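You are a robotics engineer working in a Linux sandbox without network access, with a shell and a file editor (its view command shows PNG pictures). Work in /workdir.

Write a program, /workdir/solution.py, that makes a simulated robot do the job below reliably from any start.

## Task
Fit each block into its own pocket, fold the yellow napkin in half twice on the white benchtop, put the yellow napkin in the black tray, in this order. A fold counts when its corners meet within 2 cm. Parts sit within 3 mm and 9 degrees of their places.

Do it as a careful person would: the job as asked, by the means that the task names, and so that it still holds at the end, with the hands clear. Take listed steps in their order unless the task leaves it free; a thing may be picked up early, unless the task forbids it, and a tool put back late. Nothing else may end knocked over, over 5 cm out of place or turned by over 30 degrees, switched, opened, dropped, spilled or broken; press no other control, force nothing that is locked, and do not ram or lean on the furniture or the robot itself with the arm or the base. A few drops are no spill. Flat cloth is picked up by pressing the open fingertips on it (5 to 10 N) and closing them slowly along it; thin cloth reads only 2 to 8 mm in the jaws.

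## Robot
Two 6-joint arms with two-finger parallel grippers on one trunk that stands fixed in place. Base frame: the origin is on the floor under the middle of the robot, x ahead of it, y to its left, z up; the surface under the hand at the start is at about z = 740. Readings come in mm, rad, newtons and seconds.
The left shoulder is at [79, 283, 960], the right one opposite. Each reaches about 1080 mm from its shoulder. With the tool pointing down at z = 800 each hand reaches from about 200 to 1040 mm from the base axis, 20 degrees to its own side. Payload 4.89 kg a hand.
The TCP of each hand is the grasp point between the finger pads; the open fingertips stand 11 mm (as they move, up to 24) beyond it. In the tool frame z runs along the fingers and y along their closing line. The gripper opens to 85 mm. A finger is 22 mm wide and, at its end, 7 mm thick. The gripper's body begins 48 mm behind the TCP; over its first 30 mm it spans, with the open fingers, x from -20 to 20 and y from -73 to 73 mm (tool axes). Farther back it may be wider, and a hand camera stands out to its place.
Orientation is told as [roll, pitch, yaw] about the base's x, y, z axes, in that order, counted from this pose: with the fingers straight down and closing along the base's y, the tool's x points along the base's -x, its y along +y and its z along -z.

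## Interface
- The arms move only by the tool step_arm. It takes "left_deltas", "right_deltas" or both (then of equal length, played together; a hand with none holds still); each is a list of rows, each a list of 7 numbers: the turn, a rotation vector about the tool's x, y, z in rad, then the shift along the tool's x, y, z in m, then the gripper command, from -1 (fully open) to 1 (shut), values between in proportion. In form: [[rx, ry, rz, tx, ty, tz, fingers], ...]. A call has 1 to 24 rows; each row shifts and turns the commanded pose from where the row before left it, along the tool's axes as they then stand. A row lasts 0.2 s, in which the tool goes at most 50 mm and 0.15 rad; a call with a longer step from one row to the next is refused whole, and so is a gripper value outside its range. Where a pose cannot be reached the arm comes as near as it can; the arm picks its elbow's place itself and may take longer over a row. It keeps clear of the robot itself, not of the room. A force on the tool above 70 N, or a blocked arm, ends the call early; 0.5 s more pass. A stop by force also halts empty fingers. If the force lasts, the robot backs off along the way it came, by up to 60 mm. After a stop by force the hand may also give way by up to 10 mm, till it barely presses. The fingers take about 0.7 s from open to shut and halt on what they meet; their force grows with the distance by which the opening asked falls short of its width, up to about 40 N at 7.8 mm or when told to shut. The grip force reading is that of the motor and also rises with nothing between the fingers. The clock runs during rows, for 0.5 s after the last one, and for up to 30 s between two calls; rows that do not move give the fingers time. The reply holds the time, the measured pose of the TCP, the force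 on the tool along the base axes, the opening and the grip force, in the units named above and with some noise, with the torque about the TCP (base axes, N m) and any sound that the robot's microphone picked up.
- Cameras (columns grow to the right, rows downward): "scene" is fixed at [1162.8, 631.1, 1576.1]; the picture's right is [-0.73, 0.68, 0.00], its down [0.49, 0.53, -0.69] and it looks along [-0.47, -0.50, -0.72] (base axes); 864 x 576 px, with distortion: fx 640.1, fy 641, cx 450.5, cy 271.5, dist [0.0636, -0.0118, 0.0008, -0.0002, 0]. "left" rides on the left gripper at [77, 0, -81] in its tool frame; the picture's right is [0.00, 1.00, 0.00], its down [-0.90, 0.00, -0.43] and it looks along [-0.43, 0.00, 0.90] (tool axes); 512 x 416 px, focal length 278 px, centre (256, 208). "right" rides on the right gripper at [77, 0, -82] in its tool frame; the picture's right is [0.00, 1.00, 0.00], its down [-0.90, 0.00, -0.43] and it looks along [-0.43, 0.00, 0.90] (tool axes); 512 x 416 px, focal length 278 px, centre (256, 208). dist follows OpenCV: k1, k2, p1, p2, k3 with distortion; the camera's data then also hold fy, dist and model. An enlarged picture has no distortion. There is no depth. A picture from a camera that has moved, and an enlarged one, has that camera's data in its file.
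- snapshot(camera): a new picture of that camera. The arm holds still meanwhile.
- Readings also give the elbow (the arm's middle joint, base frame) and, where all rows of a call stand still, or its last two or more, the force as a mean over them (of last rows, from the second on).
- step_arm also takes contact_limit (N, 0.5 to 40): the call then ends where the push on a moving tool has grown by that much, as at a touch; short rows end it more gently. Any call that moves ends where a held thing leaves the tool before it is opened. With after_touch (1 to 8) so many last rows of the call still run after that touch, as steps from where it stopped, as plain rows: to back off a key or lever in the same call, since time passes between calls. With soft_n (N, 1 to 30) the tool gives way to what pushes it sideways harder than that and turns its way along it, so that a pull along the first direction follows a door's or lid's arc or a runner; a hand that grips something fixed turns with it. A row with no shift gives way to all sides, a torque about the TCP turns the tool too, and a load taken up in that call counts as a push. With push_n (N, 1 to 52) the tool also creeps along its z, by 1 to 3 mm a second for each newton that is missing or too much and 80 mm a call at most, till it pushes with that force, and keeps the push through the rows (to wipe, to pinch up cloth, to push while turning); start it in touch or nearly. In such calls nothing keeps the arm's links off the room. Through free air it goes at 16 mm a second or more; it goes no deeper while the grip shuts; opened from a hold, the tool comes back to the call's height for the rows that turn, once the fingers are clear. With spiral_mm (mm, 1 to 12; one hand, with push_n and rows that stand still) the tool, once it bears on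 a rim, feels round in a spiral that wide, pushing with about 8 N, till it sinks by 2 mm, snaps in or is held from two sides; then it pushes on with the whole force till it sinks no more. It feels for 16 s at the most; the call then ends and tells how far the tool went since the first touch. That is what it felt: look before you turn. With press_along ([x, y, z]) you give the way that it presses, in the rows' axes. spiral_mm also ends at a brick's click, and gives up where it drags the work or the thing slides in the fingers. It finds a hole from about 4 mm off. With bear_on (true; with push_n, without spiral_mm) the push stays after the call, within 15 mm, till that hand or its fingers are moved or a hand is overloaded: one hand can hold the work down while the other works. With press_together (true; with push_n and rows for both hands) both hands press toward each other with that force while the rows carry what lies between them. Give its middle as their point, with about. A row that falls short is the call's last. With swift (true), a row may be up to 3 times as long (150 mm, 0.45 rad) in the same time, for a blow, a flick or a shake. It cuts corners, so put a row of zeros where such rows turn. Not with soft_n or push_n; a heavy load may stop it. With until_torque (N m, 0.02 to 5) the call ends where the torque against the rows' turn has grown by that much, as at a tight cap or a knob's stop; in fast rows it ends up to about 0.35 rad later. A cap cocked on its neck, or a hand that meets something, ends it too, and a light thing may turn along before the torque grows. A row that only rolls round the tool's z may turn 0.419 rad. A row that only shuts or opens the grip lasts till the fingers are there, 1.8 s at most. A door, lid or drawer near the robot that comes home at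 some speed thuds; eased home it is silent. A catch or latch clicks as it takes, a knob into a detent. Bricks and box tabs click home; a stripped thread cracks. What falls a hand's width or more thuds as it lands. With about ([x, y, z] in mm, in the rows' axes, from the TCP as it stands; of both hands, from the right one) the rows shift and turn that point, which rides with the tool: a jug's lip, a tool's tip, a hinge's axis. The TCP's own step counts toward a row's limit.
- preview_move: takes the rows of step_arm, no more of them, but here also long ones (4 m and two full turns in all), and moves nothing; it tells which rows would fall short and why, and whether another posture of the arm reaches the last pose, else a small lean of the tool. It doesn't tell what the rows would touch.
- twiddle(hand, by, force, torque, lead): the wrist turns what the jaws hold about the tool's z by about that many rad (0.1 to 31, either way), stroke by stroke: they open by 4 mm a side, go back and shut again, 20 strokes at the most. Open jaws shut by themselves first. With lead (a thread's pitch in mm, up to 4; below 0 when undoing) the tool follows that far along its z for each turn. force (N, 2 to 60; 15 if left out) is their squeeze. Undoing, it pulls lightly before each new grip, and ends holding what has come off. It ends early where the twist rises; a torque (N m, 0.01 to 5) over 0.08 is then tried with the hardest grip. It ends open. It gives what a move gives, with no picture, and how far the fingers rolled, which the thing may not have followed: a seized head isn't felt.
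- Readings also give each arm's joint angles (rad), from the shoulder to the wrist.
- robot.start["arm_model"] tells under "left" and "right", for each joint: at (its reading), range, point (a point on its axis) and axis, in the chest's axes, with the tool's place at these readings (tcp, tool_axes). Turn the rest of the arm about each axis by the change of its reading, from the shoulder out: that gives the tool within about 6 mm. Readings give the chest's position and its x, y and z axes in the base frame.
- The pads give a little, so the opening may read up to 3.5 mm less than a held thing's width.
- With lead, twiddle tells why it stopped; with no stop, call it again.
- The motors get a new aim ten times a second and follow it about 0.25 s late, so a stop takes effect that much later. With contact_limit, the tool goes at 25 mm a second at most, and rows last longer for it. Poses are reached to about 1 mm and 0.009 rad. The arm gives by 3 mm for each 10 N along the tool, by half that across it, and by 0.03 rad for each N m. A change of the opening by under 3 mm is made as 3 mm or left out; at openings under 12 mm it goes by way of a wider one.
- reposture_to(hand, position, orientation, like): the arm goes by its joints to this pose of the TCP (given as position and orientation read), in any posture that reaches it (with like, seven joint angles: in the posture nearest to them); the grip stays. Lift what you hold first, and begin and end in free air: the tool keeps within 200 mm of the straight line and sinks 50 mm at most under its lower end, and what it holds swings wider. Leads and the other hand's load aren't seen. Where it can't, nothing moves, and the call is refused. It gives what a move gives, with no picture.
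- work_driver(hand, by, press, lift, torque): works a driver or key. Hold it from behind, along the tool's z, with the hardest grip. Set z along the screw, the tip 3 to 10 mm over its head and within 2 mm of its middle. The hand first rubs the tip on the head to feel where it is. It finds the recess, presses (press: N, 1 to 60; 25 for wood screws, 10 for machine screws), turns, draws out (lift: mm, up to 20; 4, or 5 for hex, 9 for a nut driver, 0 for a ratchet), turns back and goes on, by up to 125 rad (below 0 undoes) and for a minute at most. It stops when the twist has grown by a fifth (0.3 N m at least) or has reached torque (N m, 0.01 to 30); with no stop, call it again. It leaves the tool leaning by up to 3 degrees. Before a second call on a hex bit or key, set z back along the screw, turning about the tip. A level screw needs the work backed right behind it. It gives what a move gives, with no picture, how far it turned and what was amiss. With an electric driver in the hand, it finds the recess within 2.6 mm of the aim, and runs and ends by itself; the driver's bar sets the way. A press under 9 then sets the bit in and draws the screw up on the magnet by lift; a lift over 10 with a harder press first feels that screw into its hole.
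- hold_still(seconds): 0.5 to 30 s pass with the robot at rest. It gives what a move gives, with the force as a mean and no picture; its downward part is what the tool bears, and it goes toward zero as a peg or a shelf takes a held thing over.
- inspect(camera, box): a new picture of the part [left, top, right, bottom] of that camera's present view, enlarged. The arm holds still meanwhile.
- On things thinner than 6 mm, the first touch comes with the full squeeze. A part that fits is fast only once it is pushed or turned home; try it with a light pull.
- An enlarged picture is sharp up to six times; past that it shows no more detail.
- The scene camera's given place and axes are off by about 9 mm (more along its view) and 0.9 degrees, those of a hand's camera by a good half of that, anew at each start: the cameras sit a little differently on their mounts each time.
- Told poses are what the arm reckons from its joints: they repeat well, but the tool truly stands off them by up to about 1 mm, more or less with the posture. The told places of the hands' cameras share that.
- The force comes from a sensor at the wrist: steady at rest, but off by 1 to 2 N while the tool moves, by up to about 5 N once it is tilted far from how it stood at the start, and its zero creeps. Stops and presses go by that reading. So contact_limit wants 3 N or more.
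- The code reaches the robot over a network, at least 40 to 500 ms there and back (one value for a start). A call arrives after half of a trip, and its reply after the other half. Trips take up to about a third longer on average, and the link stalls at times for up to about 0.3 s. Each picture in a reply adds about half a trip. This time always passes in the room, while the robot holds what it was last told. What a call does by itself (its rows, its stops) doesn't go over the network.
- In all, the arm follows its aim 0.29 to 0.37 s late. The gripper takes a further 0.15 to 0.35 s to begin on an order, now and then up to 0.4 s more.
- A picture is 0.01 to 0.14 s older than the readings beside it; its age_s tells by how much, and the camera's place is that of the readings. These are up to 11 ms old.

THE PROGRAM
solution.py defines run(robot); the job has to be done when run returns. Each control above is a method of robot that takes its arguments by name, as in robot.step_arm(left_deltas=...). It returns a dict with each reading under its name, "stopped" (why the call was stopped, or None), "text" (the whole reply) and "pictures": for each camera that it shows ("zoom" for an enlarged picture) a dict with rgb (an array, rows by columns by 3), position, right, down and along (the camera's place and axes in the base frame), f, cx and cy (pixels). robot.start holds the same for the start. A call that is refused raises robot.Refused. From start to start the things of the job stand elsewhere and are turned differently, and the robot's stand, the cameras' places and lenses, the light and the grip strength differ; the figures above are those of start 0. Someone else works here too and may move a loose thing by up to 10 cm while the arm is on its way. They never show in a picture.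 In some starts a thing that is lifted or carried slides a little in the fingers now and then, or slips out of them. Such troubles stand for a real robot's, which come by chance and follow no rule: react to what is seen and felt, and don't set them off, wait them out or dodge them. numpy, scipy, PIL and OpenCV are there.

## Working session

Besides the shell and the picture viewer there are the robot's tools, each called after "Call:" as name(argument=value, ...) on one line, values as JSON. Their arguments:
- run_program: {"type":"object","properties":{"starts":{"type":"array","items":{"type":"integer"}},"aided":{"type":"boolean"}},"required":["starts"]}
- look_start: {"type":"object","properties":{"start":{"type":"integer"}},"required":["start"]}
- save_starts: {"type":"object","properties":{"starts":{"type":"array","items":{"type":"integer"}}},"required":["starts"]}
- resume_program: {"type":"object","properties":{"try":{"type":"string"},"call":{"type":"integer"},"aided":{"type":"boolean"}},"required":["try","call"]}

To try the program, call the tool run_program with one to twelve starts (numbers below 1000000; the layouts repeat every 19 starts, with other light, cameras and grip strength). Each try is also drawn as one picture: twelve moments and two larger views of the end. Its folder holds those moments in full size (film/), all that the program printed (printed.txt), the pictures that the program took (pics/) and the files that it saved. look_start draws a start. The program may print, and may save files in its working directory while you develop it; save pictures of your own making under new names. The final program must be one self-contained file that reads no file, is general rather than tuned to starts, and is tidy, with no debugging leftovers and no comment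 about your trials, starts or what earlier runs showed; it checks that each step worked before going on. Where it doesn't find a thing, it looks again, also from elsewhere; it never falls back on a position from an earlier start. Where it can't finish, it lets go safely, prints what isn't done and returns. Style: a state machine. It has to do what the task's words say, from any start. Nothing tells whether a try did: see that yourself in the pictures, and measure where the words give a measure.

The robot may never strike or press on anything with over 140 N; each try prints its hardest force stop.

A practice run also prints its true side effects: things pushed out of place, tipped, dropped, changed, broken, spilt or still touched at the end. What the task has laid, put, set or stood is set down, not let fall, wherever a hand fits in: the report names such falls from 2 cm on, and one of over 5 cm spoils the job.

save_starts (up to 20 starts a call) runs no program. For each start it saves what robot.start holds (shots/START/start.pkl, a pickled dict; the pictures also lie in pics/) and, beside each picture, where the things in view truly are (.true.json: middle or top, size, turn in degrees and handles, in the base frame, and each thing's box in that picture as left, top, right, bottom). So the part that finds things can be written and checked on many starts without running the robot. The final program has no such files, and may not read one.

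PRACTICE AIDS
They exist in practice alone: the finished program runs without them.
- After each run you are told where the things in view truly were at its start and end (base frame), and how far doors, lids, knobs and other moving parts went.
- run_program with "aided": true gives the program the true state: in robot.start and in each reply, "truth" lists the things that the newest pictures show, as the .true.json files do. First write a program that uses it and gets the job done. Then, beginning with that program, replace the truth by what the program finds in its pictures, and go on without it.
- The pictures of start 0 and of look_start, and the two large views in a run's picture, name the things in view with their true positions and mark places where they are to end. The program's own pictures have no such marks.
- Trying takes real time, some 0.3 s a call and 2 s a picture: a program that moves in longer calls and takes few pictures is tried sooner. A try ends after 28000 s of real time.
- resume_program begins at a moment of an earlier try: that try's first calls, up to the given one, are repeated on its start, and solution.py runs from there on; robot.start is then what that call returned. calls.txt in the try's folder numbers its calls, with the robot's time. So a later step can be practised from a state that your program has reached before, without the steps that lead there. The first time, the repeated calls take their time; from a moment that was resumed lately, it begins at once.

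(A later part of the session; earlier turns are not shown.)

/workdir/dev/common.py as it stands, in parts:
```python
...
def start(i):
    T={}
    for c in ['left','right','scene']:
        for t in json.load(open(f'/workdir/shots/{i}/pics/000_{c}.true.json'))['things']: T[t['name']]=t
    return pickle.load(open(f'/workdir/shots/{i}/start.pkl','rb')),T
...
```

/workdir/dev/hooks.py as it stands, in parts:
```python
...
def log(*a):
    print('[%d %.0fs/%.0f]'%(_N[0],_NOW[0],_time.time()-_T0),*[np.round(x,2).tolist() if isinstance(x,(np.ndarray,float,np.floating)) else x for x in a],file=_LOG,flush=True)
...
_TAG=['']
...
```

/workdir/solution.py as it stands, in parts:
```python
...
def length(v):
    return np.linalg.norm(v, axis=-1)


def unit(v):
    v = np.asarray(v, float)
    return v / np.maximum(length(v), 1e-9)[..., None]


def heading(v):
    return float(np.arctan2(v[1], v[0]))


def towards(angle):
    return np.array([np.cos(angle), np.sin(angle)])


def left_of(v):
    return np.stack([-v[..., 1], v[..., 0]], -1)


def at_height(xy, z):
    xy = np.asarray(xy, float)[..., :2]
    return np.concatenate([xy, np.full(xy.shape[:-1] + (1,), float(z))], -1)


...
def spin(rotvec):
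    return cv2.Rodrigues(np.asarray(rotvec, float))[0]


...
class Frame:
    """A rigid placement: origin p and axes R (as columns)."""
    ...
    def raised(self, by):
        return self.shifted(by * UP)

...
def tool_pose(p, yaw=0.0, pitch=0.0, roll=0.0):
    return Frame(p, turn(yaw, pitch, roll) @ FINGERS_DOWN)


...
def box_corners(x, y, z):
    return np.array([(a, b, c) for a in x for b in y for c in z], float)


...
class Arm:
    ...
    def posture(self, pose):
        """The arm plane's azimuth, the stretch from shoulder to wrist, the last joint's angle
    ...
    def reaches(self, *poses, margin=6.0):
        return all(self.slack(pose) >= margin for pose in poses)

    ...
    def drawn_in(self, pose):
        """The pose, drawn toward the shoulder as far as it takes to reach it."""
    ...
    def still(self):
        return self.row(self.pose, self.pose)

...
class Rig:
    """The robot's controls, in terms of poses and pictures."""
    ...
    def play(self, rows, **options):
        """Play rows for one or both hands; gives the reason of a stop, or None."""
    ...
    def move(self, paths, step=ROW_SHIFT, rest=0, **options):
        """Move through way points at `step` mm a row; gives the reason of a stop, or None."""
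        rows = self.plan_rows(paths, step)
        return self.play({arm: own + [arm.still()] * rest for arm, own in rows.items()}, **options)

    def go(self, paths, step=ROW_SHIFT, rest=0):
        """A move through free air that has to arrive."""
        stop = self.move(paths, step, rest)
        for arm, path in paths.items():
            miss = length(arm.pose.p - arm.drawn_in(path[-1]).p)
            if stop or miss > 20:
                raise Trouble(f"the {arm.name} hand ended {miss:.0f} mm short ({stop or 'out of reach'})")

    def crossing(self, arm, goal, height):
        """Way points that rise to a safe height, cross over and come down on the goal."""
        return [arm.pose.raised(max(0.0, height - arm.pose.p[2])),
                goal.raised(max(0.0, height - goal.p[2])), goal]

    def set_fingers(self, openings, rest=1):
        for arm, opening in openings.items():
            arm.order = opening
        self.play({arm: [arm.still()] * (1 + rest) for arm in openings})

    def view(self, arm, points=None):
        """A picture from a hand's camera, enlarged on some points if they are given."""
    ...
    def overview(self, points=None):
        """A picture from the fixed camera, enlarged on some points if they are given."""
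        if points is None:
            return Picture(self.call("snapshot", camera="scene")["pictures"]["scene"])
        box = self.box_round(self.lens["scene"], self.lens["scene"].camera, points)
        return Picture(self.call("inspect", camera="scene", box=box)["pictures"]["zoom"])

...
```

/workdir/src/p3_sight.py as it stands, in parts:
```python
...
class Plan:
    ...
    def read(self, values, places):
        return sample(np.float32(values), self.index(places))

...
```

View /workdir/start0/pics/000_scene.png

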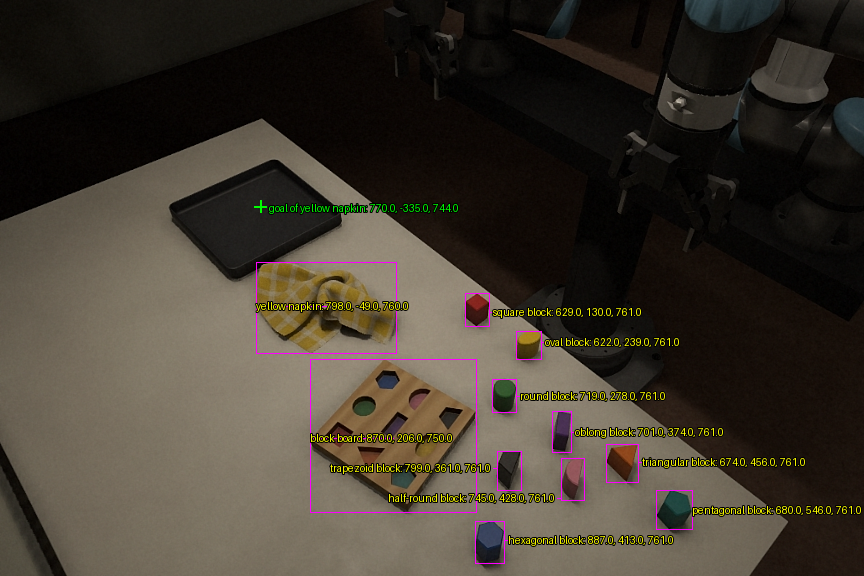

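```bash
cd /workdir; cat dev/e2.py; python3 - <<'E'
exec(open('dev/common.py').read())
s,T=start(0)
print(T['yellow napkin'] if 'yellow napkin' in T else T.keys())
for i in range(19):
    s,T=start(i)
    n=[t for k,t in T.items() if 'napkin' in k][0]
    b=T['block board']; tr=[t for k,t in T.items() if 'tray' in k][0]
    print(i,'tray',tr['centre'][:2],'board',b['centre'][:2],b['yaw'],'nap',n.get('centre') or n.get('middle'), n.get('size'))
E
```

```text
def run(robot):
    g=Rig(robot)
    T={t['name']:t for t in robot.start['truth']}
    b=np.array(T['block board']['centre'])+[0,0,10]
    def view(h,target,yaw,dist,pitch=0,half=100):
        Q=ori(yaw,pitch); along=Q@np.array([-0.43,0,0.90]); down=Q@np.array([-0.9,0,-0.43])
        d=along-0.25*down; d/=np.linalg.norm(d)
        g.go(**{h:(np.array(target)-d*dist-Q@np.array([77,0,-81.]),Q)})
        g.call('hold_still',seconds=0.5)
        print('  settled',g.last[h+'_position'],g.last[h+'_orientation'])
        w=min(256,half*278/dist*1.23); hh=w*416/512
        cy=max(hh,208-70)
        r=g.call('inspect',camera=h,box=[256-w,cy-hh,256+w,cy+hh]); r['pose']=g.last; g.n+=1; g.save(r,'b%02d'%g.n)
    g.go(right=([450,-400,1050],ori()))
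    for yaw,dist in [(0,260),(1.3,260),(-1.3,260),(2.6,260),(0,400)]:
        view('left',b,yaw,dist,half=115)
    r=g.call('snapshot',camera='scene')
    for n in T:
        if n.endswith('block'):
            view('left',np.array(T[n]['centre']),0,230,half=45)
    g.go(left=([600,150,950],ori()), right=([520,-160,900],ori(np.pi/2,0)@Rot.from_rotvec([0,0.9,0]).as_matrix()))
    g.call('snapshot',camera='right')
    g.call('snapshot',camera='scene')
    print(robot.preview_move(left_deltas=[[0,0,0,-0.6,0,0,-1]]))
    for d in [0.3,0.3,0.6,-0.3,-0.6,1,1,-1]:
        r=g.call('step_arm',left_deltas=[[0,0,0,d/1000,0,0,-1],[0,0,0,0,0,0,-1]]); print(d,r['left_position'],r['left_orientation'])
    for d in [0.003,0.003,-0.003,0.01,-0.01]:
        r=g.call('step_arm',left_deltas=[[d,0,d,0,0,0,-1],[0,0,0,0,0,0,-1]]); print(d,r['left_position'],r['left_orientation'])
{'name': 'yellow napkin', 'centre': [798.0, -49.0, 760.0], 'corners': [[727.0, 33.0, 741.0], [833.0, -206.0, 756.0], [886.0, -144.0, 750.0], [779.0, 73.0, 741.0]], 'top_z': 804.0, 'own_corners': [[791.0, 41.0, 741.0], [737.0, -65.0, 741.0], [842.0, -188.0, 741.0], [879.0, 5.0, 741.0]], 'lies_open': 0.28, 'box': [256, 262, 396, 353]}Traceback (most recent call last):
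  File "<stdin>", line 8, in <module>
KeyError: 'centre'
```

```bash
cd /workdir; python3 - <<'E'
exec(open('dev/common.py').read())
import matplotlib
E
python3 - <<'E'
exec(open('/workdir/dev/common.py').read())
ims=[]
for i in range(19):
    s,T=start(i)
    n=[t for k,t in T.items() if 'napkin' in k][0]
    b=T['block board']; tr=[t for k,t in T.items() if 'tray' in k]
    tr=tr[0] if tr else None
    tc=tr.get('centre') if tr else None
    print(i,'tray',tc and tc[:2],'board',b['centre'][:2],b['yaw'],'nap',n.get('centre'), n.get('lies_open'), n.get('top_z'))
    if tc is None: print(tr)
E
```

```text
0 tray None board [870.0, 206.0] -166.0 nap [798.0, -49.0, 760.0] 0.28 804.0
{'name': 'kit tray', 'top': [770.0, -335.0, 744.0], 'size': [234.0, 234.0], 'yaw': -90.0}
1 tray None board [864.0, 245.0] 150.0 nap [746.0, -53.0, 762.0] 0.26 810.0
{'name': 'kit tray', 'top': [620.0, -385.0, 744.0], 'size': [234.0, 234.0], 'yaw': -90.0}
2 tray None board [846.0, 208.0] -165.0 nap [688.0, -66.0, 768.0] 0.28 821.0
{'name': 'kit tray', 'top': [670.0, -335.0, 744.0], 'size': [234.0, 234.0], 'yaw': -90.0}
3 tray None board [728.0, 160.0] 175.0 nap [768.0, -153.0, 761.0] 0.32 813.0
{'name': 'kit tray', 'top': [670.0, -485.0, 744.0], 'size': [234.0, 234.0], 'yaw': -90.0}
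4 tray None board [885.0, 152.0] -3.0 nap [646.0, -67.0, 763.0] 0.3 817.0
{'name': 'kit tray', 'top': [620.0, -335.0, 744.0], 'size': [234.0, 234.0], 'yaw': -90.0}
5 tray None board [712.0, 170.0] 179.0 nap [517.0, -167.0, 762.0] 0.28 813.0
{'name': 'kit tray', 'top': [420.0, -435.0, 744.0], 'size': [234.0, 234.0], 'yaw': -90.0}
6 tray None board [874.0, 238.0] 153.0 nap [824.0, -35.0, 763.0] 0.25 806.0
{'name': 'kit tray', 'top': [720.0, -335.0, 744.0], 'size': [234.0, 234.0], 'yaw': -90.0}
7 tray None board [807.0, 142.0] 11.0 nap [761.0, -118.0, 763.0] 0.27 810.0
{'name': 'kit tray', 'top': [670.0, -385.0, 744.0], 'size': [234.0, 234.0], 'yaw': -90.0}
8 tray None board [607.0, 133.0] -93.0 nap [544.0, -230.0, 761.0] 0.28 809.0
{'name': 'kit tray', 'top': [470.0, -485.0, 744.0], 'size': [234.0, 234.0], 'yaw': -90.0}
9 tray None board [846.0, 225.0] -21.0 nap [705.0, -23.0, 762.0] 0.34 808.0
{'name': 'kit tray', 'top': [620.0, -335.0, 744.0], 'size': [234.0, 234.0], 'yaw': -90.0}
10 tray None board [824.0, 242.0] -87.0 nap [607.0, 38.0, 762.0] 0.29 813.0
{'name': 'kit tray', 'top': [620.0, -285.0, 744.0], 'size': [234.0, 234.0], 'yaw': -90.0}
11 tray None board [1011.0, 255.0] -12.0 nap [821.0, -66.0, 760.0] 0.26 800.0
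{'name': 'kit tray', 'top': [770.0, -335.0, 744.0], 'size': [234.0, 234.0], 'yaw': -90.0}
12 tray None board [888.0, 245.0] 24.0 nap [716.0, -201.0, 760.0] 0.28 801.0
{'name': 'kit tray', 'top': [670.0, -485.0, 744.0], 'size': [234.0, 234.0], 'yaw': -90.0}
13 tray None board [714.0, 231.0] 63.0 nap [577.0, -39.0, 759.0] 0.29 804.0
{'name': 'kit tray', 'top': [570.0, -335.0, 744.0], 'size': [234.0, 234.0], 'yaw': -90.0}
14 tray None board [858.0, 168.0] -88.0 nap [835.0, -177.0, 761.0] 0.3 806.0
{'name': 'kit tray', 'top': [770.0, -485.0, 744.0], 'size': [234.0, 234.0], 'yaw': -90.0}
15 tray None board [955.0, 77.0] 40.0 nap [818.0, -199.0, 760.0] 0.27 806.0
{'name': 'kit tray', 'top': [770.0, -485.0, 744.0], 'size': [234.0, 234.0], 'yaw': -90.0}
16 tray None board [984.0, 212.0] -167.0 nap [874.0, -107.0, 759.0] 0.3 799.0
{'name': 'kit tray', 'top': [770.0, -385.0, 744.0], 'size': [234.0, 234.0], 'yaw': -90.0}
17 tray None board [875.0, 127.0] -98.0 nap [645.0, -122.0, 762.0] 0.29 814.0
{'name': 'kit tray', 'top': [670.0, -435.0, 744.0], 'size': [234.0, 234.0], 'yaw': -90.0}
18 tray None board [813.0, 282.0] -45.0 nap [741.0, -171.0, 762.0] 0.26 813.0
{'name': 'kit tray', 'top': [670.0, -435.0, 744.0], 'size': [234.0, 234.0], 'yaw': -90.0}Traceback (most recent call last):
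  File "<stdin>", line 2, in <module>
ModuleNotFoundError: No module named 'matplotlib'
```

```bash
cd /workdir; cat > dev/nh.py <<'E'
# ---- napkin experiment helpers
def nap(): return _TRUTH['yellow napkin']
def own(): return np.array(nap()['own_corners'])
def shot(rig,tag,pts=None):
    _TAG[0]=tag
    rig.overview(pts)
    n=nap(); log('NAP',tag,n['own_corners'],n['lies_open'],n['top_z'])
def outward(arm,p,yaw=None,most=1.2):
    """pose at p, tilted outward as little as reach needs"""
    az=heading(np.array(p)[:2]-arm.base[:2])
    yaw=az if yaw is None else yaw
    for tilt in np.arange(0,most,0.1):
        pose=Frame(p,spin(at_height(left_of(towards(az)),0)*-tilt)@tool_pose(p,yaw).R)
        if arm.reaches(pose,margin=15): return pose
    return pose
def near_yaw(arm,p,line):
    az=arm.posture(tool_pose(p))[0]
    return az+(line-np.pi/2-az+np.pi/2)%np.pi-np.pi/2
def pinch(rig,spots,opening=38,top=830,rows=6,force=7):
    for a in spots: a.order=opening
    poses={a:tool_pose(at_height(xy,775),near_yaw(a,at_height(xy,775),line)) for a,(xy,line) in spots.items()}
    rig.go({a:rig.crossing(a,p.raised(10),top+20) for a,p in poses.items()},step=(46,46,20))
    rig.move({a:[p.raised(-22)] for a,p in poses.items()},step=5,contact_limit=5)
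    R={a:[] for a in spots}
    for o in np.linspace(opening,0,rows+1):
        for a in spots: a.order=o; R[a].append(a.still())
    rig.play(R,push_n=force)
def topview(rig,arm,c,tag,h=1130):
    az=heading(np.array(c)[:2]-arm.base[:2])
    pose=arm.drawn_in(tool_pose(at_height(np.array(c)[:2]-towards(az)*110,h),az))
    rig.go({arm:rig.crossing(arm,pose,900)},rest=1); _TAG[0]=tag; rig.view(arm)
    n=nap(); log('NAP',tag,n['own_corners'],n['lies_open'],n['top_z'])
def park(rig,arm): rig.go({arm:rig.crossing(arm,tool_pose([450,arm.side*430,1050]),950)})
E
cat > dev/n1.py <<'E'
def run(robot):
    rig=Rig(robot); L,R=rig.arms
    tray=np.array(_TRUTH['kit tray']['top']); near=tray[0]-190; ym=tray[1]+290
    park(rig,L)
    c=np.array(nap()['centre'])
    topview(rig,R,c,'start')
    pinch(rig,{R:(c,np.pi/2)})
    rig.go({R:[outward(R,at_height(c,900)),outward(R,[near+380,ym,1200])]},step=30,rest=3)
    box=box_corners((near+200,near+560),(ym-150,ym+150),(740,1250))
    shot(rig,'hang1',box)
    k=own()[:,2].argmin(); H=R.pose.p[2]-own()[k,2]; log('H',H,k)
    rig.go({R:[outward(R,[near+380,ym,735+H])],},step=30)
    rig.go({R:[outward(R,[near+380-H*0.95,ym,790])],},step=30)
    rig.go({R:[R.pose.raised(-18)]},step=10)
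    rig.set_fingers({R:50})
    topview(rig,R,nap()['centre'][:1]*0+[near+220,ym],'laid1')
    A=own()[k]; d=unit((np.array(nap()['centre'])-A)[:2])
    p=A[:2]+22*d
    arm=R
    if not R.reaches(tool_pose(at_height(p,770))): log('unreachable'); return
    pinch(rig,{R:(p,heading(d)+np.pi/2)})
    rig.go({R:[R.pose.raised(30)]},step=15,rest=1); _TAG[0]='pinched'; rig.view(R)
    rig.go({R:[outward(R,[near+330,ym,1230])]},step=30,rest=3)
    shot(rig,'hang2',box)
    rig.go({L:[tool_pose([near+330-250,ym+300,1000],-0.9,-1.2)]},rest=1); _TAG[0]='side'; rig.view(L)
    park(rig,L)
    H=R.pose.p[2]-own()[:,2].min(); log('H',H)
    rig.go({R:[outward(R,[near+480,ym,735+H])],},step=30)
    rig.go({R:[outward(R,[near+30,ym,790])],},step=30)
    rig.go({R:[R.pose.raised(-18)]},step=10)
    rig.set_fingers({R:50})
    topview(rig,R,[near+220,ym],'laid2')
    O=own(); m=O.mean(0); cand=[(k+1)%4,(k+3)%4]
    j=max(cand,key=lambda j:O[j,1])
    dj=unit(unit(O[(j+1)%4]-O[j])+unit(O[(j+3)%4]-O[j]))[:2]; dk=unit((m-O[k])[:2])
    pinch(rig,{L:(O[j,:2]+22*dj,heading(dj)+np.pi/2),R:(O[k,:2]+22*dk,heading(dk)+np.pi/2)})
    rig.go({L:[L.pose.raised(100)],R:[R.pose.raised(100)]},step=25)
    w=min(275,length(L.pose.p-R.pose.p)+40)
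    rig.go({L:[outward(L,[near+200,ym+w/2,1100],0)],R:[outward(R,[near+200,ym-w/2,1100],0)]},step=25,rest=3)
    shot(rig,'hang3',box_corners((near+50,near+350),(ym-200,ym+200),(740,1150)))
    rig.go({L:[outward(L,[near+370,ym+w/2,1030],0)],R:[outward(R,[near+370,ym-w/2,1030],0)]},step=25,rest=1)
    rig.go({L:[outward(L,[near+40,ym+w/2,790],0)],R:[outward(R,[near+40,ym-w/2,790],0)]},step=25)
    rig.go({L:[L.pose.raised(-18)],R:[R.pose.raised(-18)]},step=10)
    rig.set_fingers({R:50,L:50})
    park(rig,L)
    topview(rig,R,[near+180,ym],'laid3')
E
cat > mk.sh <<'E'
#!/bin/bash
cd /workdir; cat src/p*.py dev/hooks.py "$@" > solution.py; python3 -m py_compile solution.py
E
chmod +x mk.sh; ./mk.sh dev/nh.py dev/n1.py
```

```text
(no output)
```

Call:
run_program(starts=[5,8,13,10,12,1,18], aided=true)

```text
start 5: the program crashed; ended at 58 s after 22 calls; force stops 0; side effects: kit napkin is still touched; picture: runs/005_start5/film.png
truly, at the start (base frame, mm): block board middle [712.0, 170.0, 750.0], turned 179.0 degrees; square block middle [273.0, 109.0, 761.0], turned 13.0 degrees; round block middle [459.0, 83.0, 761.0], turned 120.0 degrees; hexagonal block middle [398.0, 334.0, 761.0], turned 124.0 degrees; triangular block middle [338.0, 54.0, 761.0], turned -58.0 degrees; oblong block middle [328.0, -7.0, 761.0], turned -22.0 degrees; half-round block middle [262.0, 196.0, 761.0], turned 167.0 degrees; pentagonal block middle [383.0, 488.0, 761.0], turned -90.0 degrees; oval block middle [334.0, 259.0, 761.0], turned 21.0 degrees; trapezoid block middle [329.0, 120.0, 761.0], turned 78.0 degrees; yellow napkin middle [517.0, -167.0, 762.0], its own corners [[509.0, -72.0, 741.0], [464.0, -155.0, 741.0], [586.0, -299.0, 741.0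], [590.0, -95.0, 742.0]], 28% lying open; white benchtop top [575.0, -100.0, 740.0], turned -90.0 degrees; kit tray top [420.0, -435.0, 744.0], turned -90.0 degrees
truly, at the end (base frame, mm): block board middle [712.0, 170.0, 750.0], turned 179.0 degrees; square block middle [273.0, 109.0, 761.0], turned 13.0 degrees; round block middle [459.0, 83.0, 761.0], turned 120.0 degrees; hexagonal block middle [398.0, 334.0, 761.0], turned 124.0 degrees; triangular block middle [338.0, 54.0, 761.0], turned -58.0 degrees; oblong block middle [328.0, -7.0, 761.0], turned -22.0 degrees; half-round block middle [262.0, 196.0, 761.0], turned 167.0 degrees; pentagonal block middle [383.0, 488.0, 761.0], turned -90.0 degrees; oval block middle [334.0, 259.0, 761.0], turned 21.0 degrees; trapezoid block middle [329.0, 120.0, 761.0], turned 78.0 degrees; yellow napkin middle [529.0, -162.0, 1066.0], its own corners [[554.0, -140.0, 953.0], [568.0, -154.0, 1201.0], [589.0, -180.0, 1024.0], [509.0, -154.0, 867.0]], 16% lying open; white benchtop top [575.0, -100.0, 740.0], turned -90.0 degrees; kit tray top [420.0, -435.0, 744.0], turned -90.0 degrees
Traceback (most recent call last):
  File "solution.py", line 1002, in run
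    rig.go({L:[tool_pose([near+330-250,ym+300,1000],-0.9,-1.2)]},rest=1); _TAG[0]='side'; rig.view(L)
    ~~~~~~^^^^^^^^^^^^^^^^^^^^^^^^^^^^^^^^^^^^^^^^^^^^^^^^^^^^^^^^^^^^^^
  File "solution.py", line 373, in go
    raise Trouble(f"the {arm.name} hand ended {miss:.0f} mm short ({stop or 'out of reach'})")
<run_path>.Trouble: the left hand ended 76 mm short (out of reach)

start 8: the program crashed; ended at 54 s after 22 calls; force stops 0; side effects: none; picture: runs/005_start8/film.png
truly, at the start (base frame, mm): block board middle [607.0, 133.0, 750.0], turned -93.0 degrees; square block middle [393.0, 206.0, 761.0], turned -105.0 degrees; round block middle [374.0, 33.0, 761.0], turned 29.0 degrees; hexagonal block middle [463.0, 261.0, 761.0], turned 90.0 degrees; triangular block middle [399.0, 97.0, 761.0], turned -51.0 degrees; oblong block middle [467.0, 102.0, 761.0], turned 22.0 degrees; half-round block middle [504.0, -14.0, 761.0], turned -50.0 degrees; pentagonal block middle [306.0, 191.0, 761.0], turned -150.0 degrees; oval block middle [499.0, 345.0, 761.0], turned 52.0 degrees; trapezoid block middle [554.0, 402.0, 761.0], turned 91.0 degrees; yellow napkin middle [544.0, -230.0, 761.0], its own corners [[520.0, -143.0, 740.0], [470.0, -244.0, 741.0], [606.0, -360.0, 741.0], [575.0, -145.0, 741.0]], 28% lying open; white benchtop top [625.0, -150.0, 740.0], turned -90.0 degrees; kit tray top [470.0, -485.0, 744.0], turned -90.0 degrees; black tray middle [470.0, -485.0, 755.0], turned -90.0 degrees
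truly, at the end (base frame, mm): block board middle [607.0, 133.0, 750.0], turned -93.0 degrees; square block middle [393.0, 206.0, 761.0], turned -105.0 degrees; round block middle [374.0, 33.0, 761.0], turned 29.0 degrees; hexagonal block middle [463.0, 261.0, 761.0], turned 90.0 degrees; triangular block middle [399.0, 97.0, 761.0], turned -51.0 degrees; oblong block middle [467.0, 102.0, 761.0], turned 22.0 degrees; half-round block middle [504.0, -14.0, 761.0], turned -50.0 degrees; pentagonal block middle [306.0, 191.0, 761.0], turned -150.0 degrees; oval block middle [499.0, 345.0, 761.0], turned 52.0 degrees; trapezoid block middle [554.0, 402.0, 761.0], turned 91.0 degrees; yellow napkin middle [507.0, -189.0, 753.0], its own corners [[532.0, -150.0, 741.0], [606.0, -162.0, 741.0], [636.0, -226.0, 741.0], [513.0, -110.0, 741.0]], 19% lying open; white benchtop top [625.0, -150.0, 740.0], turned -90.0 degrees; kit tray top [470.0, -485.0, 744.0], turned -90.0 degrees
Traceback (most recent call last):
  File "solution.py", line 1002, in run
    rig.go({L:[tool_pose([near+330-250,ym+300,1000],-0.9,-1.2)]},rest=1); _TAG[0]='side'; rig.view(L)
    ~~~~~~^^^^^^^^^^^^^^^^^^^^^^^^^^^^^^^^^^^^^^^^^^^^^^^^^^^^^^^^^^^^^^
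  File "solution.py", line 373, in go
    raise Trouble(f"the {arm.name} hand ended {miss:.0f} mm short ({stop or 'out of reach'})")
<run_path>.Trouble: the left hand ended 78 mm short (out of reach)

start 13: the program crashed; ended at 67 s after 31 calls; force stops 0; side effects: none; picture: runs/005_start13/film.png
truly, at the start (base frame, mm): block board middle [714.0, 231.0, 750.0], turned 63.0 degrees; square block middle [428.0, 175.0, 761.0], turned 120.0 degrees; round block middle [495.0, 193.0, 761.0], turned 71.0 degrees; hexagonal block middle [515.0, 343.0, 761.0], turned -43.0 degrees; triangular block middle [568.0, 551.0, 761.0], turned 123.0 degrees; oblong block middle [461.0, 64.0, 761.0], turned -141.0 degrees; half-round block middle [735.0, 468.0, 761.0], turned -95.0 degrees; pentagonal block middle [760.0, 406.0, 761.0], turned -66.0 degrees; oval block middle [544.0, 406.0, 761.0], turned -179.0 degrees; trapezoid block middle [498.0, 131.0, 761.0], turned 22.0 degrees; yellow napkin middle [577.0, -39.0, 759.0], its own corners [[571.0, 53.0, 741.0], [516.0, -38.0, 741.0], [626.0, -182.0, 741.0], [634.0, 47.0, 741.0]], 29% lying open; white benchtop top [725.0, 0.0, 740.0], turned -90.0 degrees; kit tray top [570.0, -335.0, 744.0], turned -90.0 degrees; black tray middle [570.0, -335.0, 755.0], turned -90.0 degrees
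truly, at the end (base frame, mm): block board middle [714.0, 231.0, 750.0], turned 63.0 degrees; square block middle [428.0, 175.0, 761.0], turned 120.0 degrees; round block middle [495.0, 193.0, 761.0], turned 71.0 degrees; hexagonal block middle [515.0, 343.0, 761.0], turned -43.0 degrees; triangular block middle [568.0, 551.0, 761.0], turned 123.0 degrees; oblong block middle [461.0, 64.0, 761.0], turned -141.0 degrees; half-round block middle [735.0, 468.0, 761.0], turned -95.0 degrees; pentagonal block middle [760.0, 406.0, 761.0], turned -66.0 degrees; oval block middle [544.0, 406.0, 761.0], turned -179.0 degrees; trapezoid block middle [498.0, 131.0, 761.0], turned 22.0 degrees; yellow napkin middle [524.0, -76.0, 751.0], its own corners [[718.0, -144.0, 741.0], [577.0, 18.0, 764.0], [450.0, 18.0, 741.0], [543.0, -46.0, 740.0]], 38% lying open; white benchtop top [725.0, 0.0, 740.0], turned -90.0 degrees; kit tray top [570.0, -335.0, 744.0], turned -90.0 degrees; black tray middle [570.0, -335.0, 755.0], turned -90.0 degrees
Traceback (most recent call last):
  File "solution.py", line 1013, in run
    pinch(rig,{L:(O[j,:2]+22*dj,heading(dj)+np.pi/2),R:(O[k,:2]+22*dk,heading(dk)+np.pi/2)})
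    ~~~~~^^^^^^^^^^^^^^^^^^^^^^^^^^^^^^^^^^^^^^^^^^^^^^^^^^^^^^^^^^^^^^^^^^^^^^^^^^^^^^^^^^^
  File "solution.py", line 966, in pinch
    rig.go({a:rig.crossing(a,p.raised(10),top+20) for a,p in poses.items()},step=(46,46,20))
    ~~~~~~^^^^^^^^^^^^^^^^^^^^^^^^^^^^^^^^^^^^^^^^^^^^^^^^^^^^^^^^^^^^^^^^^^^^^^^^^^^^^^^^^^
  File "solution.py", line 373, in go
    raise Trouble(f"the {arm.name} hand ended {miss:.0f} mm short ({stop or 'out of reach'})")
<run_path>.Trouble: the left hand ended 78 mm short (out of reach)

start 10: the program ran to its end; ended at 99 s after 43 calls; force stops 0; side effects: none; picture: runs/005_start10/film.png
truly, at the start (base frame, mm): block board middle [824.0, 242.0, 750.0], turned -87.0 degrees; square block middle [664.0, 375.0, 761.0], turned 156.0 degrees; round block middle [492.0, 573.0, 761.0], turned 29.0 degrees; hexagonal block middle [487.0, 333.0, 761.0], turned -152.0 degrees; triangular block middle [780.0, 567.0, 761.0], turned 123.0 degrees; oblong block middle [718.0, 408.0, 761.0], turned 75.0 degrees; half-round block middle [718.0, 486.0, 761.0], turned 162.0 degrees; pentagonal block middle [532.0, 443.0, 761.0], turned -132.0 degrees; oval block middle [697.0, 247.0, 761.0], turned -2.0 degrees; trapezoid block middle [593.0, 290.0, 761.0], turned -54.0 degrees; yellow napkin middle [607.0, 38.0, 762.0], its own corners [[601.0, 125.0, 741.0], [536.0, 51.0, 741.0], [648.0, -113.0, 741.0], [683.0, 112.0, 741.0]], 29% lying open; white benchtop top [775.0, 50.0, 740.0], turned -90.0 degrees; kit tray top [620.0, -285.0, 744.0], turned -90.0 degrees; black tray middle [620.0, -285.0, 755.0], turned -90.0 degrees
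truly, at the end (base frame, mm): block board middle [824.0, 242.0, 750.0], turned -87.0 degrees; square block middle [664.0, 375.0, 761.0], turned 156.0 degrees; round block middle [492.0, 573.0, 761.0], turned 29.0 degrees; hexagonal block middle [487.0, 333.0, 761.0], turned -152.0 degrees; triangular block middle [780.0, 567.0, 761.0], turned 123.0 degrees; oblong block middle [718.0, 408.0, 761.0], turned 75.0 degrees; half-round block middle [718.0, 486.0, 761.0], turned 162.0 degrees; pentagonal block middle [532.0, 443.0, 761.0], turned -132.0 degrees; oval block middle [697.0, 247.0, 761.0], turned -2.0 degrees; trapezoid block middle [593.0, 290.0, 761.0], turned -54.0 degrees; yellow napkin middle [501.0, -24.0, 751.0], its own corners [[467.0, 69.0, 746.0], [631.0, 0.0, 741.0], [483.0, 67.0, 741.0], [562.0, 42.0, 741.0]], 26% lying open; white benchtop top [775.0, 50.0, 740.0], turned -90.0 degrees; kit tray top [620.0, -285.0, 744.0], turned -90.0 degrees

start 12: the program crashed; ended at 39 s after 18 calls; force stops 0; side effects: none; picture: runs/005_start12/film.png
truly, at the start (base frame, mm): block board middle [888.0, 245.0, 750.0], turned 24.0 degrees; square block middle [697.0, 105.0, 761.0], turned 159.0 degrees; round block middle [660.0, 400.0, 761.0], turned -69.0 degrees; hexagonal block middle [582.0, 96.0, 761.0], turned 85.0 degrees; triangular block middle [609.0, 281.0, 761.0], turned -61.0 degrees; oblong block middle [511.0, -36.0, 761.0], turned -2.0 degrees; half-round block middle [740.0, 335.0, 761.0], turned -41.0 degrees; pentagonal block middle [714.0, 241.0, 761.0], turned 60.0 degrees; oval block middle [588.0, 156.0, 761.0], turned 150.0 degrees; trapezoid block middle [587.0, 365.0, 761.0], turned -20.0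 degrees; yellow napkin middle [716.0, -201.0, 760.0], its own corners [[712.0, -94.0, 741.0], [650.0, -169.0, 741.0], [702.0, -326.0, 743.0], [767.0, -130.0, 741.0]], 28% lying open; white benchtop top [825.0, -150.0, 740.0], turned -90.0 degrees; kit tray top [670.0, -485.0, 744.0], turned -90.0 degrees; black tray middle [670.0, -485.0, 755.0], turned -90.0 degrees
truly, at the end (base frame, mm): block board middle [888.0, 245.0, 750.0], turned 24.0 degrees; square block middle [697.0, 105.0, 761.0], turned 159.0 degrees; round block middle [660.0, 400.0, 761.0], turned -69.0 degrees; hexagonal block middle [582.0, 96.0, 761.0], turned 85.0 degrees; triangular block middle [609.0, 281.0, 761.0], turned -61.0 degrees; oblong block middle [511.0, -36.0, 761.0], turned -2.0 degrees; half-round block middle [740.0, 335.0, 761.0], turned -41.0 degrees; pentagonal block middle [714.0, 241.0, 761.0], turned 60.0 degrees; oval block middle [588.0, 156.0, 761.0], turned 150.0 degrees; trapezoid block middle [587.0, 365.0, 761.0], turned -20.0 degrees; yellow napkin middle [665.0, -200.0, 753.0], its own corners [[654.0, -198.0, 741.0], [834.0, -211.0, 741.0], [815.0, -129.0, 753.0], [601.0, -174.0, 741.0]], 32% lying open; white benchtop top [825.0, -150.0, 740.0], turned -90.0 degrees; kit tray top [670.0, -485.0, 744.0], turned -90.0 degrees; black tray middle [670.0, -485.0, 755.0], turned -90.0 degrees
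Traceback (most recent call last):
  File "solution.py", line 999, in run
    rig.go({R:[R.pose.raised(30)]},step=15,rest=1); _TAG[0]='pinched'; rig.view(R)
    ~~~~~~^^^^^^^^^^^^^^^^^^^^^^^^^^^^^^^^^^^^^^^^
  File "solution.py", line 373, in go
    raise Trouble(f"the {arm.name} hand ended {miss:.0f} mm short ({stop or 'out of reach'})")
<run_path>.Trouble: the right hand ended 4 mm short (stopped in row 3 (right hand): the held thing left the tool; the commanded pose is now the measured one)

start 1: the program crashed; ended at 91 s after 34 calls; force stops 0; side effects: kit napkin is still touched; picture: runs/005_start1/film.png
truly, at the start (base frame, mm): block board middle [864.0, 245.0, 750.0], turned 150.0 degrees; square block middle [513.0, 512.0, 761.0], turned -123.0 degrees; round block middle [768.0, 477.0, 761.0], turned 74.0 degrees; hexagonal block middle [724.0, 398.0, 761.0], turned -35.0 degrees; triangular block middle [542.0, 155.0, 761.0], turned -19.0 degrees; oblong block middle [615.0, 276.0, 761.0], turned -135.0 degrees; half-round block middle [545.0, 348.0, 761.0], turned 119.0 degrees; pentagonal block middle [482.0, -8.0, 761.0], turned 23.0 degrees; oval block middle [661.0, 328.0, 761.0], turned -12.0 degrees; trapezoid block middle [610.0, 212.0, 761.0], turned 25.0 degrees; yellow napkin middle [746.0, -53.0, 762.0], its own corners [[690.0, 20.0, 741.0], [682.0, -73.0, 741.0], [812.0, -150.0, 744.0], [762.0, 49.0, 743.0]], 26% lying open; kit tray top [620.0, -385.0, 744.0], turned -90.0 degrees; black tray middle [620.0, -385.0, 755.0], turned -90.0 degrees
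truly, at the end (base frame, mm): block board middle [864.0, 245.0, 750.0], turned 150.0 degrees; square block middle [513.0, 512.0, 761.0], turned -123.0 degrees; round block middle [768.0, 477.0, 761.0], turned 74.0 degrees; hexagonal block middle [724.0, 398.0, 761.0], turned -35.0 degrees; triangular block middle [542.0, 155.0, 761.0], turned -19.0 degrees; oblong block middle [615.0, 276.0, 761.0], turned -135.0 degrees; half-round block middle [545.0, 348.0, 761.0], turned 119.0 degrees; pentagonal block middle [482.0, -8.0, 761.0], turned 23.0 degrees; oval block middle [661.0, 328.0, 761.0], turned -12.0 degrees; trapezoid block middle [610.0, 212.0, 761.0], turned 25.0 degrees; yellow napkin middle [621.0, -118.0, 761.0], its own corners [[690.0, -60.0, 741.0], [501.0, -66.0, 754.0], [646.0, 7.0, 838.0], [800.0, -160.0, 741.0]], 42% lying open; white benchtop top [775.0, -50.0, 740.0], turned -90.0 degrees; kit tray top [620.0, -385.0, 744.0], turned -90.0 degrees; black tray middle [620.0, -385.0, 755.0], turned -90.0 degrees
Traceback (most recent call last):
  File "solution.py", line 1014, in run
    rig.go({L:[L.pose.raised(100)],R:[R.pose.raised(100)]},step=25)
    ~~~~~~^^^^^^^^^^^^^^^^^^^^^^^^^^^^^^^^^^^^^^^^^^^^^^^^^^^^^^^^^
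  File "solution.py", line 373, in go
    raise Trouble(f"the {arm.name} hand ended {miss:.0f} mm short ({stop or 'out of reach'})")
<run_path>.Trouble: the left hand ended 33 mm short (stopped in row 3 (right hand): the held thing left the tool; the commanded pose is now the measured one)

start 18: the program crashed; ended at 72 s after 31 calls; force stops 0; side effects: none; picture: runs/005_start18/film.png
truly, at the start (base frame, mm): block board middle [813.0, 282.0, 750.0], turned -45.0 degrees; square block middle [586.0, 479.0, 761.0], turned -133.0 degrees; round block middle [665.0, 469.0, 761.0], turned 106.0 degrees; hexagonal block middle [623.0, 58.0, 761.0], turned -32.0 degrees; triangular block middle [536.0, 263.0, 761.0], turned -118.0 degrees; oblong block middle [664.0, 263.0, 761.0], turned 93.0 degrees; half-round block middle [665.0, 179.0, 761.0], turned -87.0 degrees; pentagonal block middle [866.0, 51.0, 761.0], turned 38.0 degrees; oval block middle [538.0, 14.0, 761.0], turned -71.0 degrees; trapezoid block middle [529.0, 413.0, 761.0], turned 5.0 degrees; yellow napkin middle [741.0, -171.0, 762.0], its own corners [[708.0, -99.0, 741.0], [670.0, -184.0, 741.0], [769.0, -288.0, 741.0], [782.0, -109.0, 741.0]], 26% lying open; white benchtop top [825.0, -100.0, 740.0], turned -90.0 degrees; kit tray top [670.0, -435.0, 744.0], turned -90.0 degrees; black tray middle [670.0, -435.0, 755.0], turned -90.0 degrees
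truly, at the end (base frame, mm): block board middle [813.0, 282.0, 750.0], turned -45.0 degrees; square block middle [586.0, 479.0, 761.0], turned -133.0 degrees; round block middle [665.0, 469.0, 761.0], turned 106.0 degrees; hexagonal block middle [623.0, 58.0, 761.0], turned -32.0 degrees; triangular block middle [536.0, 263.0, 761.0], turned -118.0 degrees; oblong block middle [664.0, 263.0, 761.0], turned 93.0 degrees; half-round block middle [665.0, 179.0, 761.0], turned -87.0 degrees; pentagonal block middle [866.0, 51.0, 761.0], turned 38.0 degrees; oval block middle [538.0, 14.0, 761.0], turned -71.0 degrees; trapezoid block middle [529.0, 413.0, 761.0], turned 5.0 degrees; yellow napkin middle [604.0, -168.0, 750.0], its own corners [[772.0, -229.0, 744.0], [688.0, -102.0, 741.0], [607.0, -122.0, 742.0], [614.0, -70.0, 745.0]], 32% lying open; white benchtop top [825.0, -100.0, 740.0], turned -90.0 degrees; kit tray top [670.0, -435.0, 744.0], turned -90.0 degrees; black tray middle [670.0, -435.0, 755.0], turned -90.0 degrees
Traceback (most recent call last):
  File "solution.py", line 1013, in run
    pinch(rig,{L:(O[j,:2]+22*dj,heading(dj)+np.pi/2),R:(O[k,:2]+22*dk,heading(dk)+np.pi/2)})
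    ~~~~~^^^^^^^^^^^^^^^^^^^^^^^^^^^^^^^^^^^^^^^^^^^^^^^^^^^^^^^^^^^^^^^^^^^^^^^^^^^^^^^^^^^
  File "solution.py", line 966, in pinch
    rig.go({a:rig.crossing(a,p.raised(10),top+20) for a,p in poses.items()},step=(46,46,20))
    ~~~~~~^^^^^^^^^^^^^^^^^^^^^^^^^^^^^^^^^^^^^^^^^^^^^^^^^^^^^^^^^^^^^^^^^^^^^^^^^^^^^^^^^^
  File "solution.py", line 373, in go
    raise Trouble(f"the {arm.name} hand ended {miss:.0f} mm short ({stop or 'out of reach'})")
<run_path>.Trouble: the left hand ended 96 mm short (out of reach)
```

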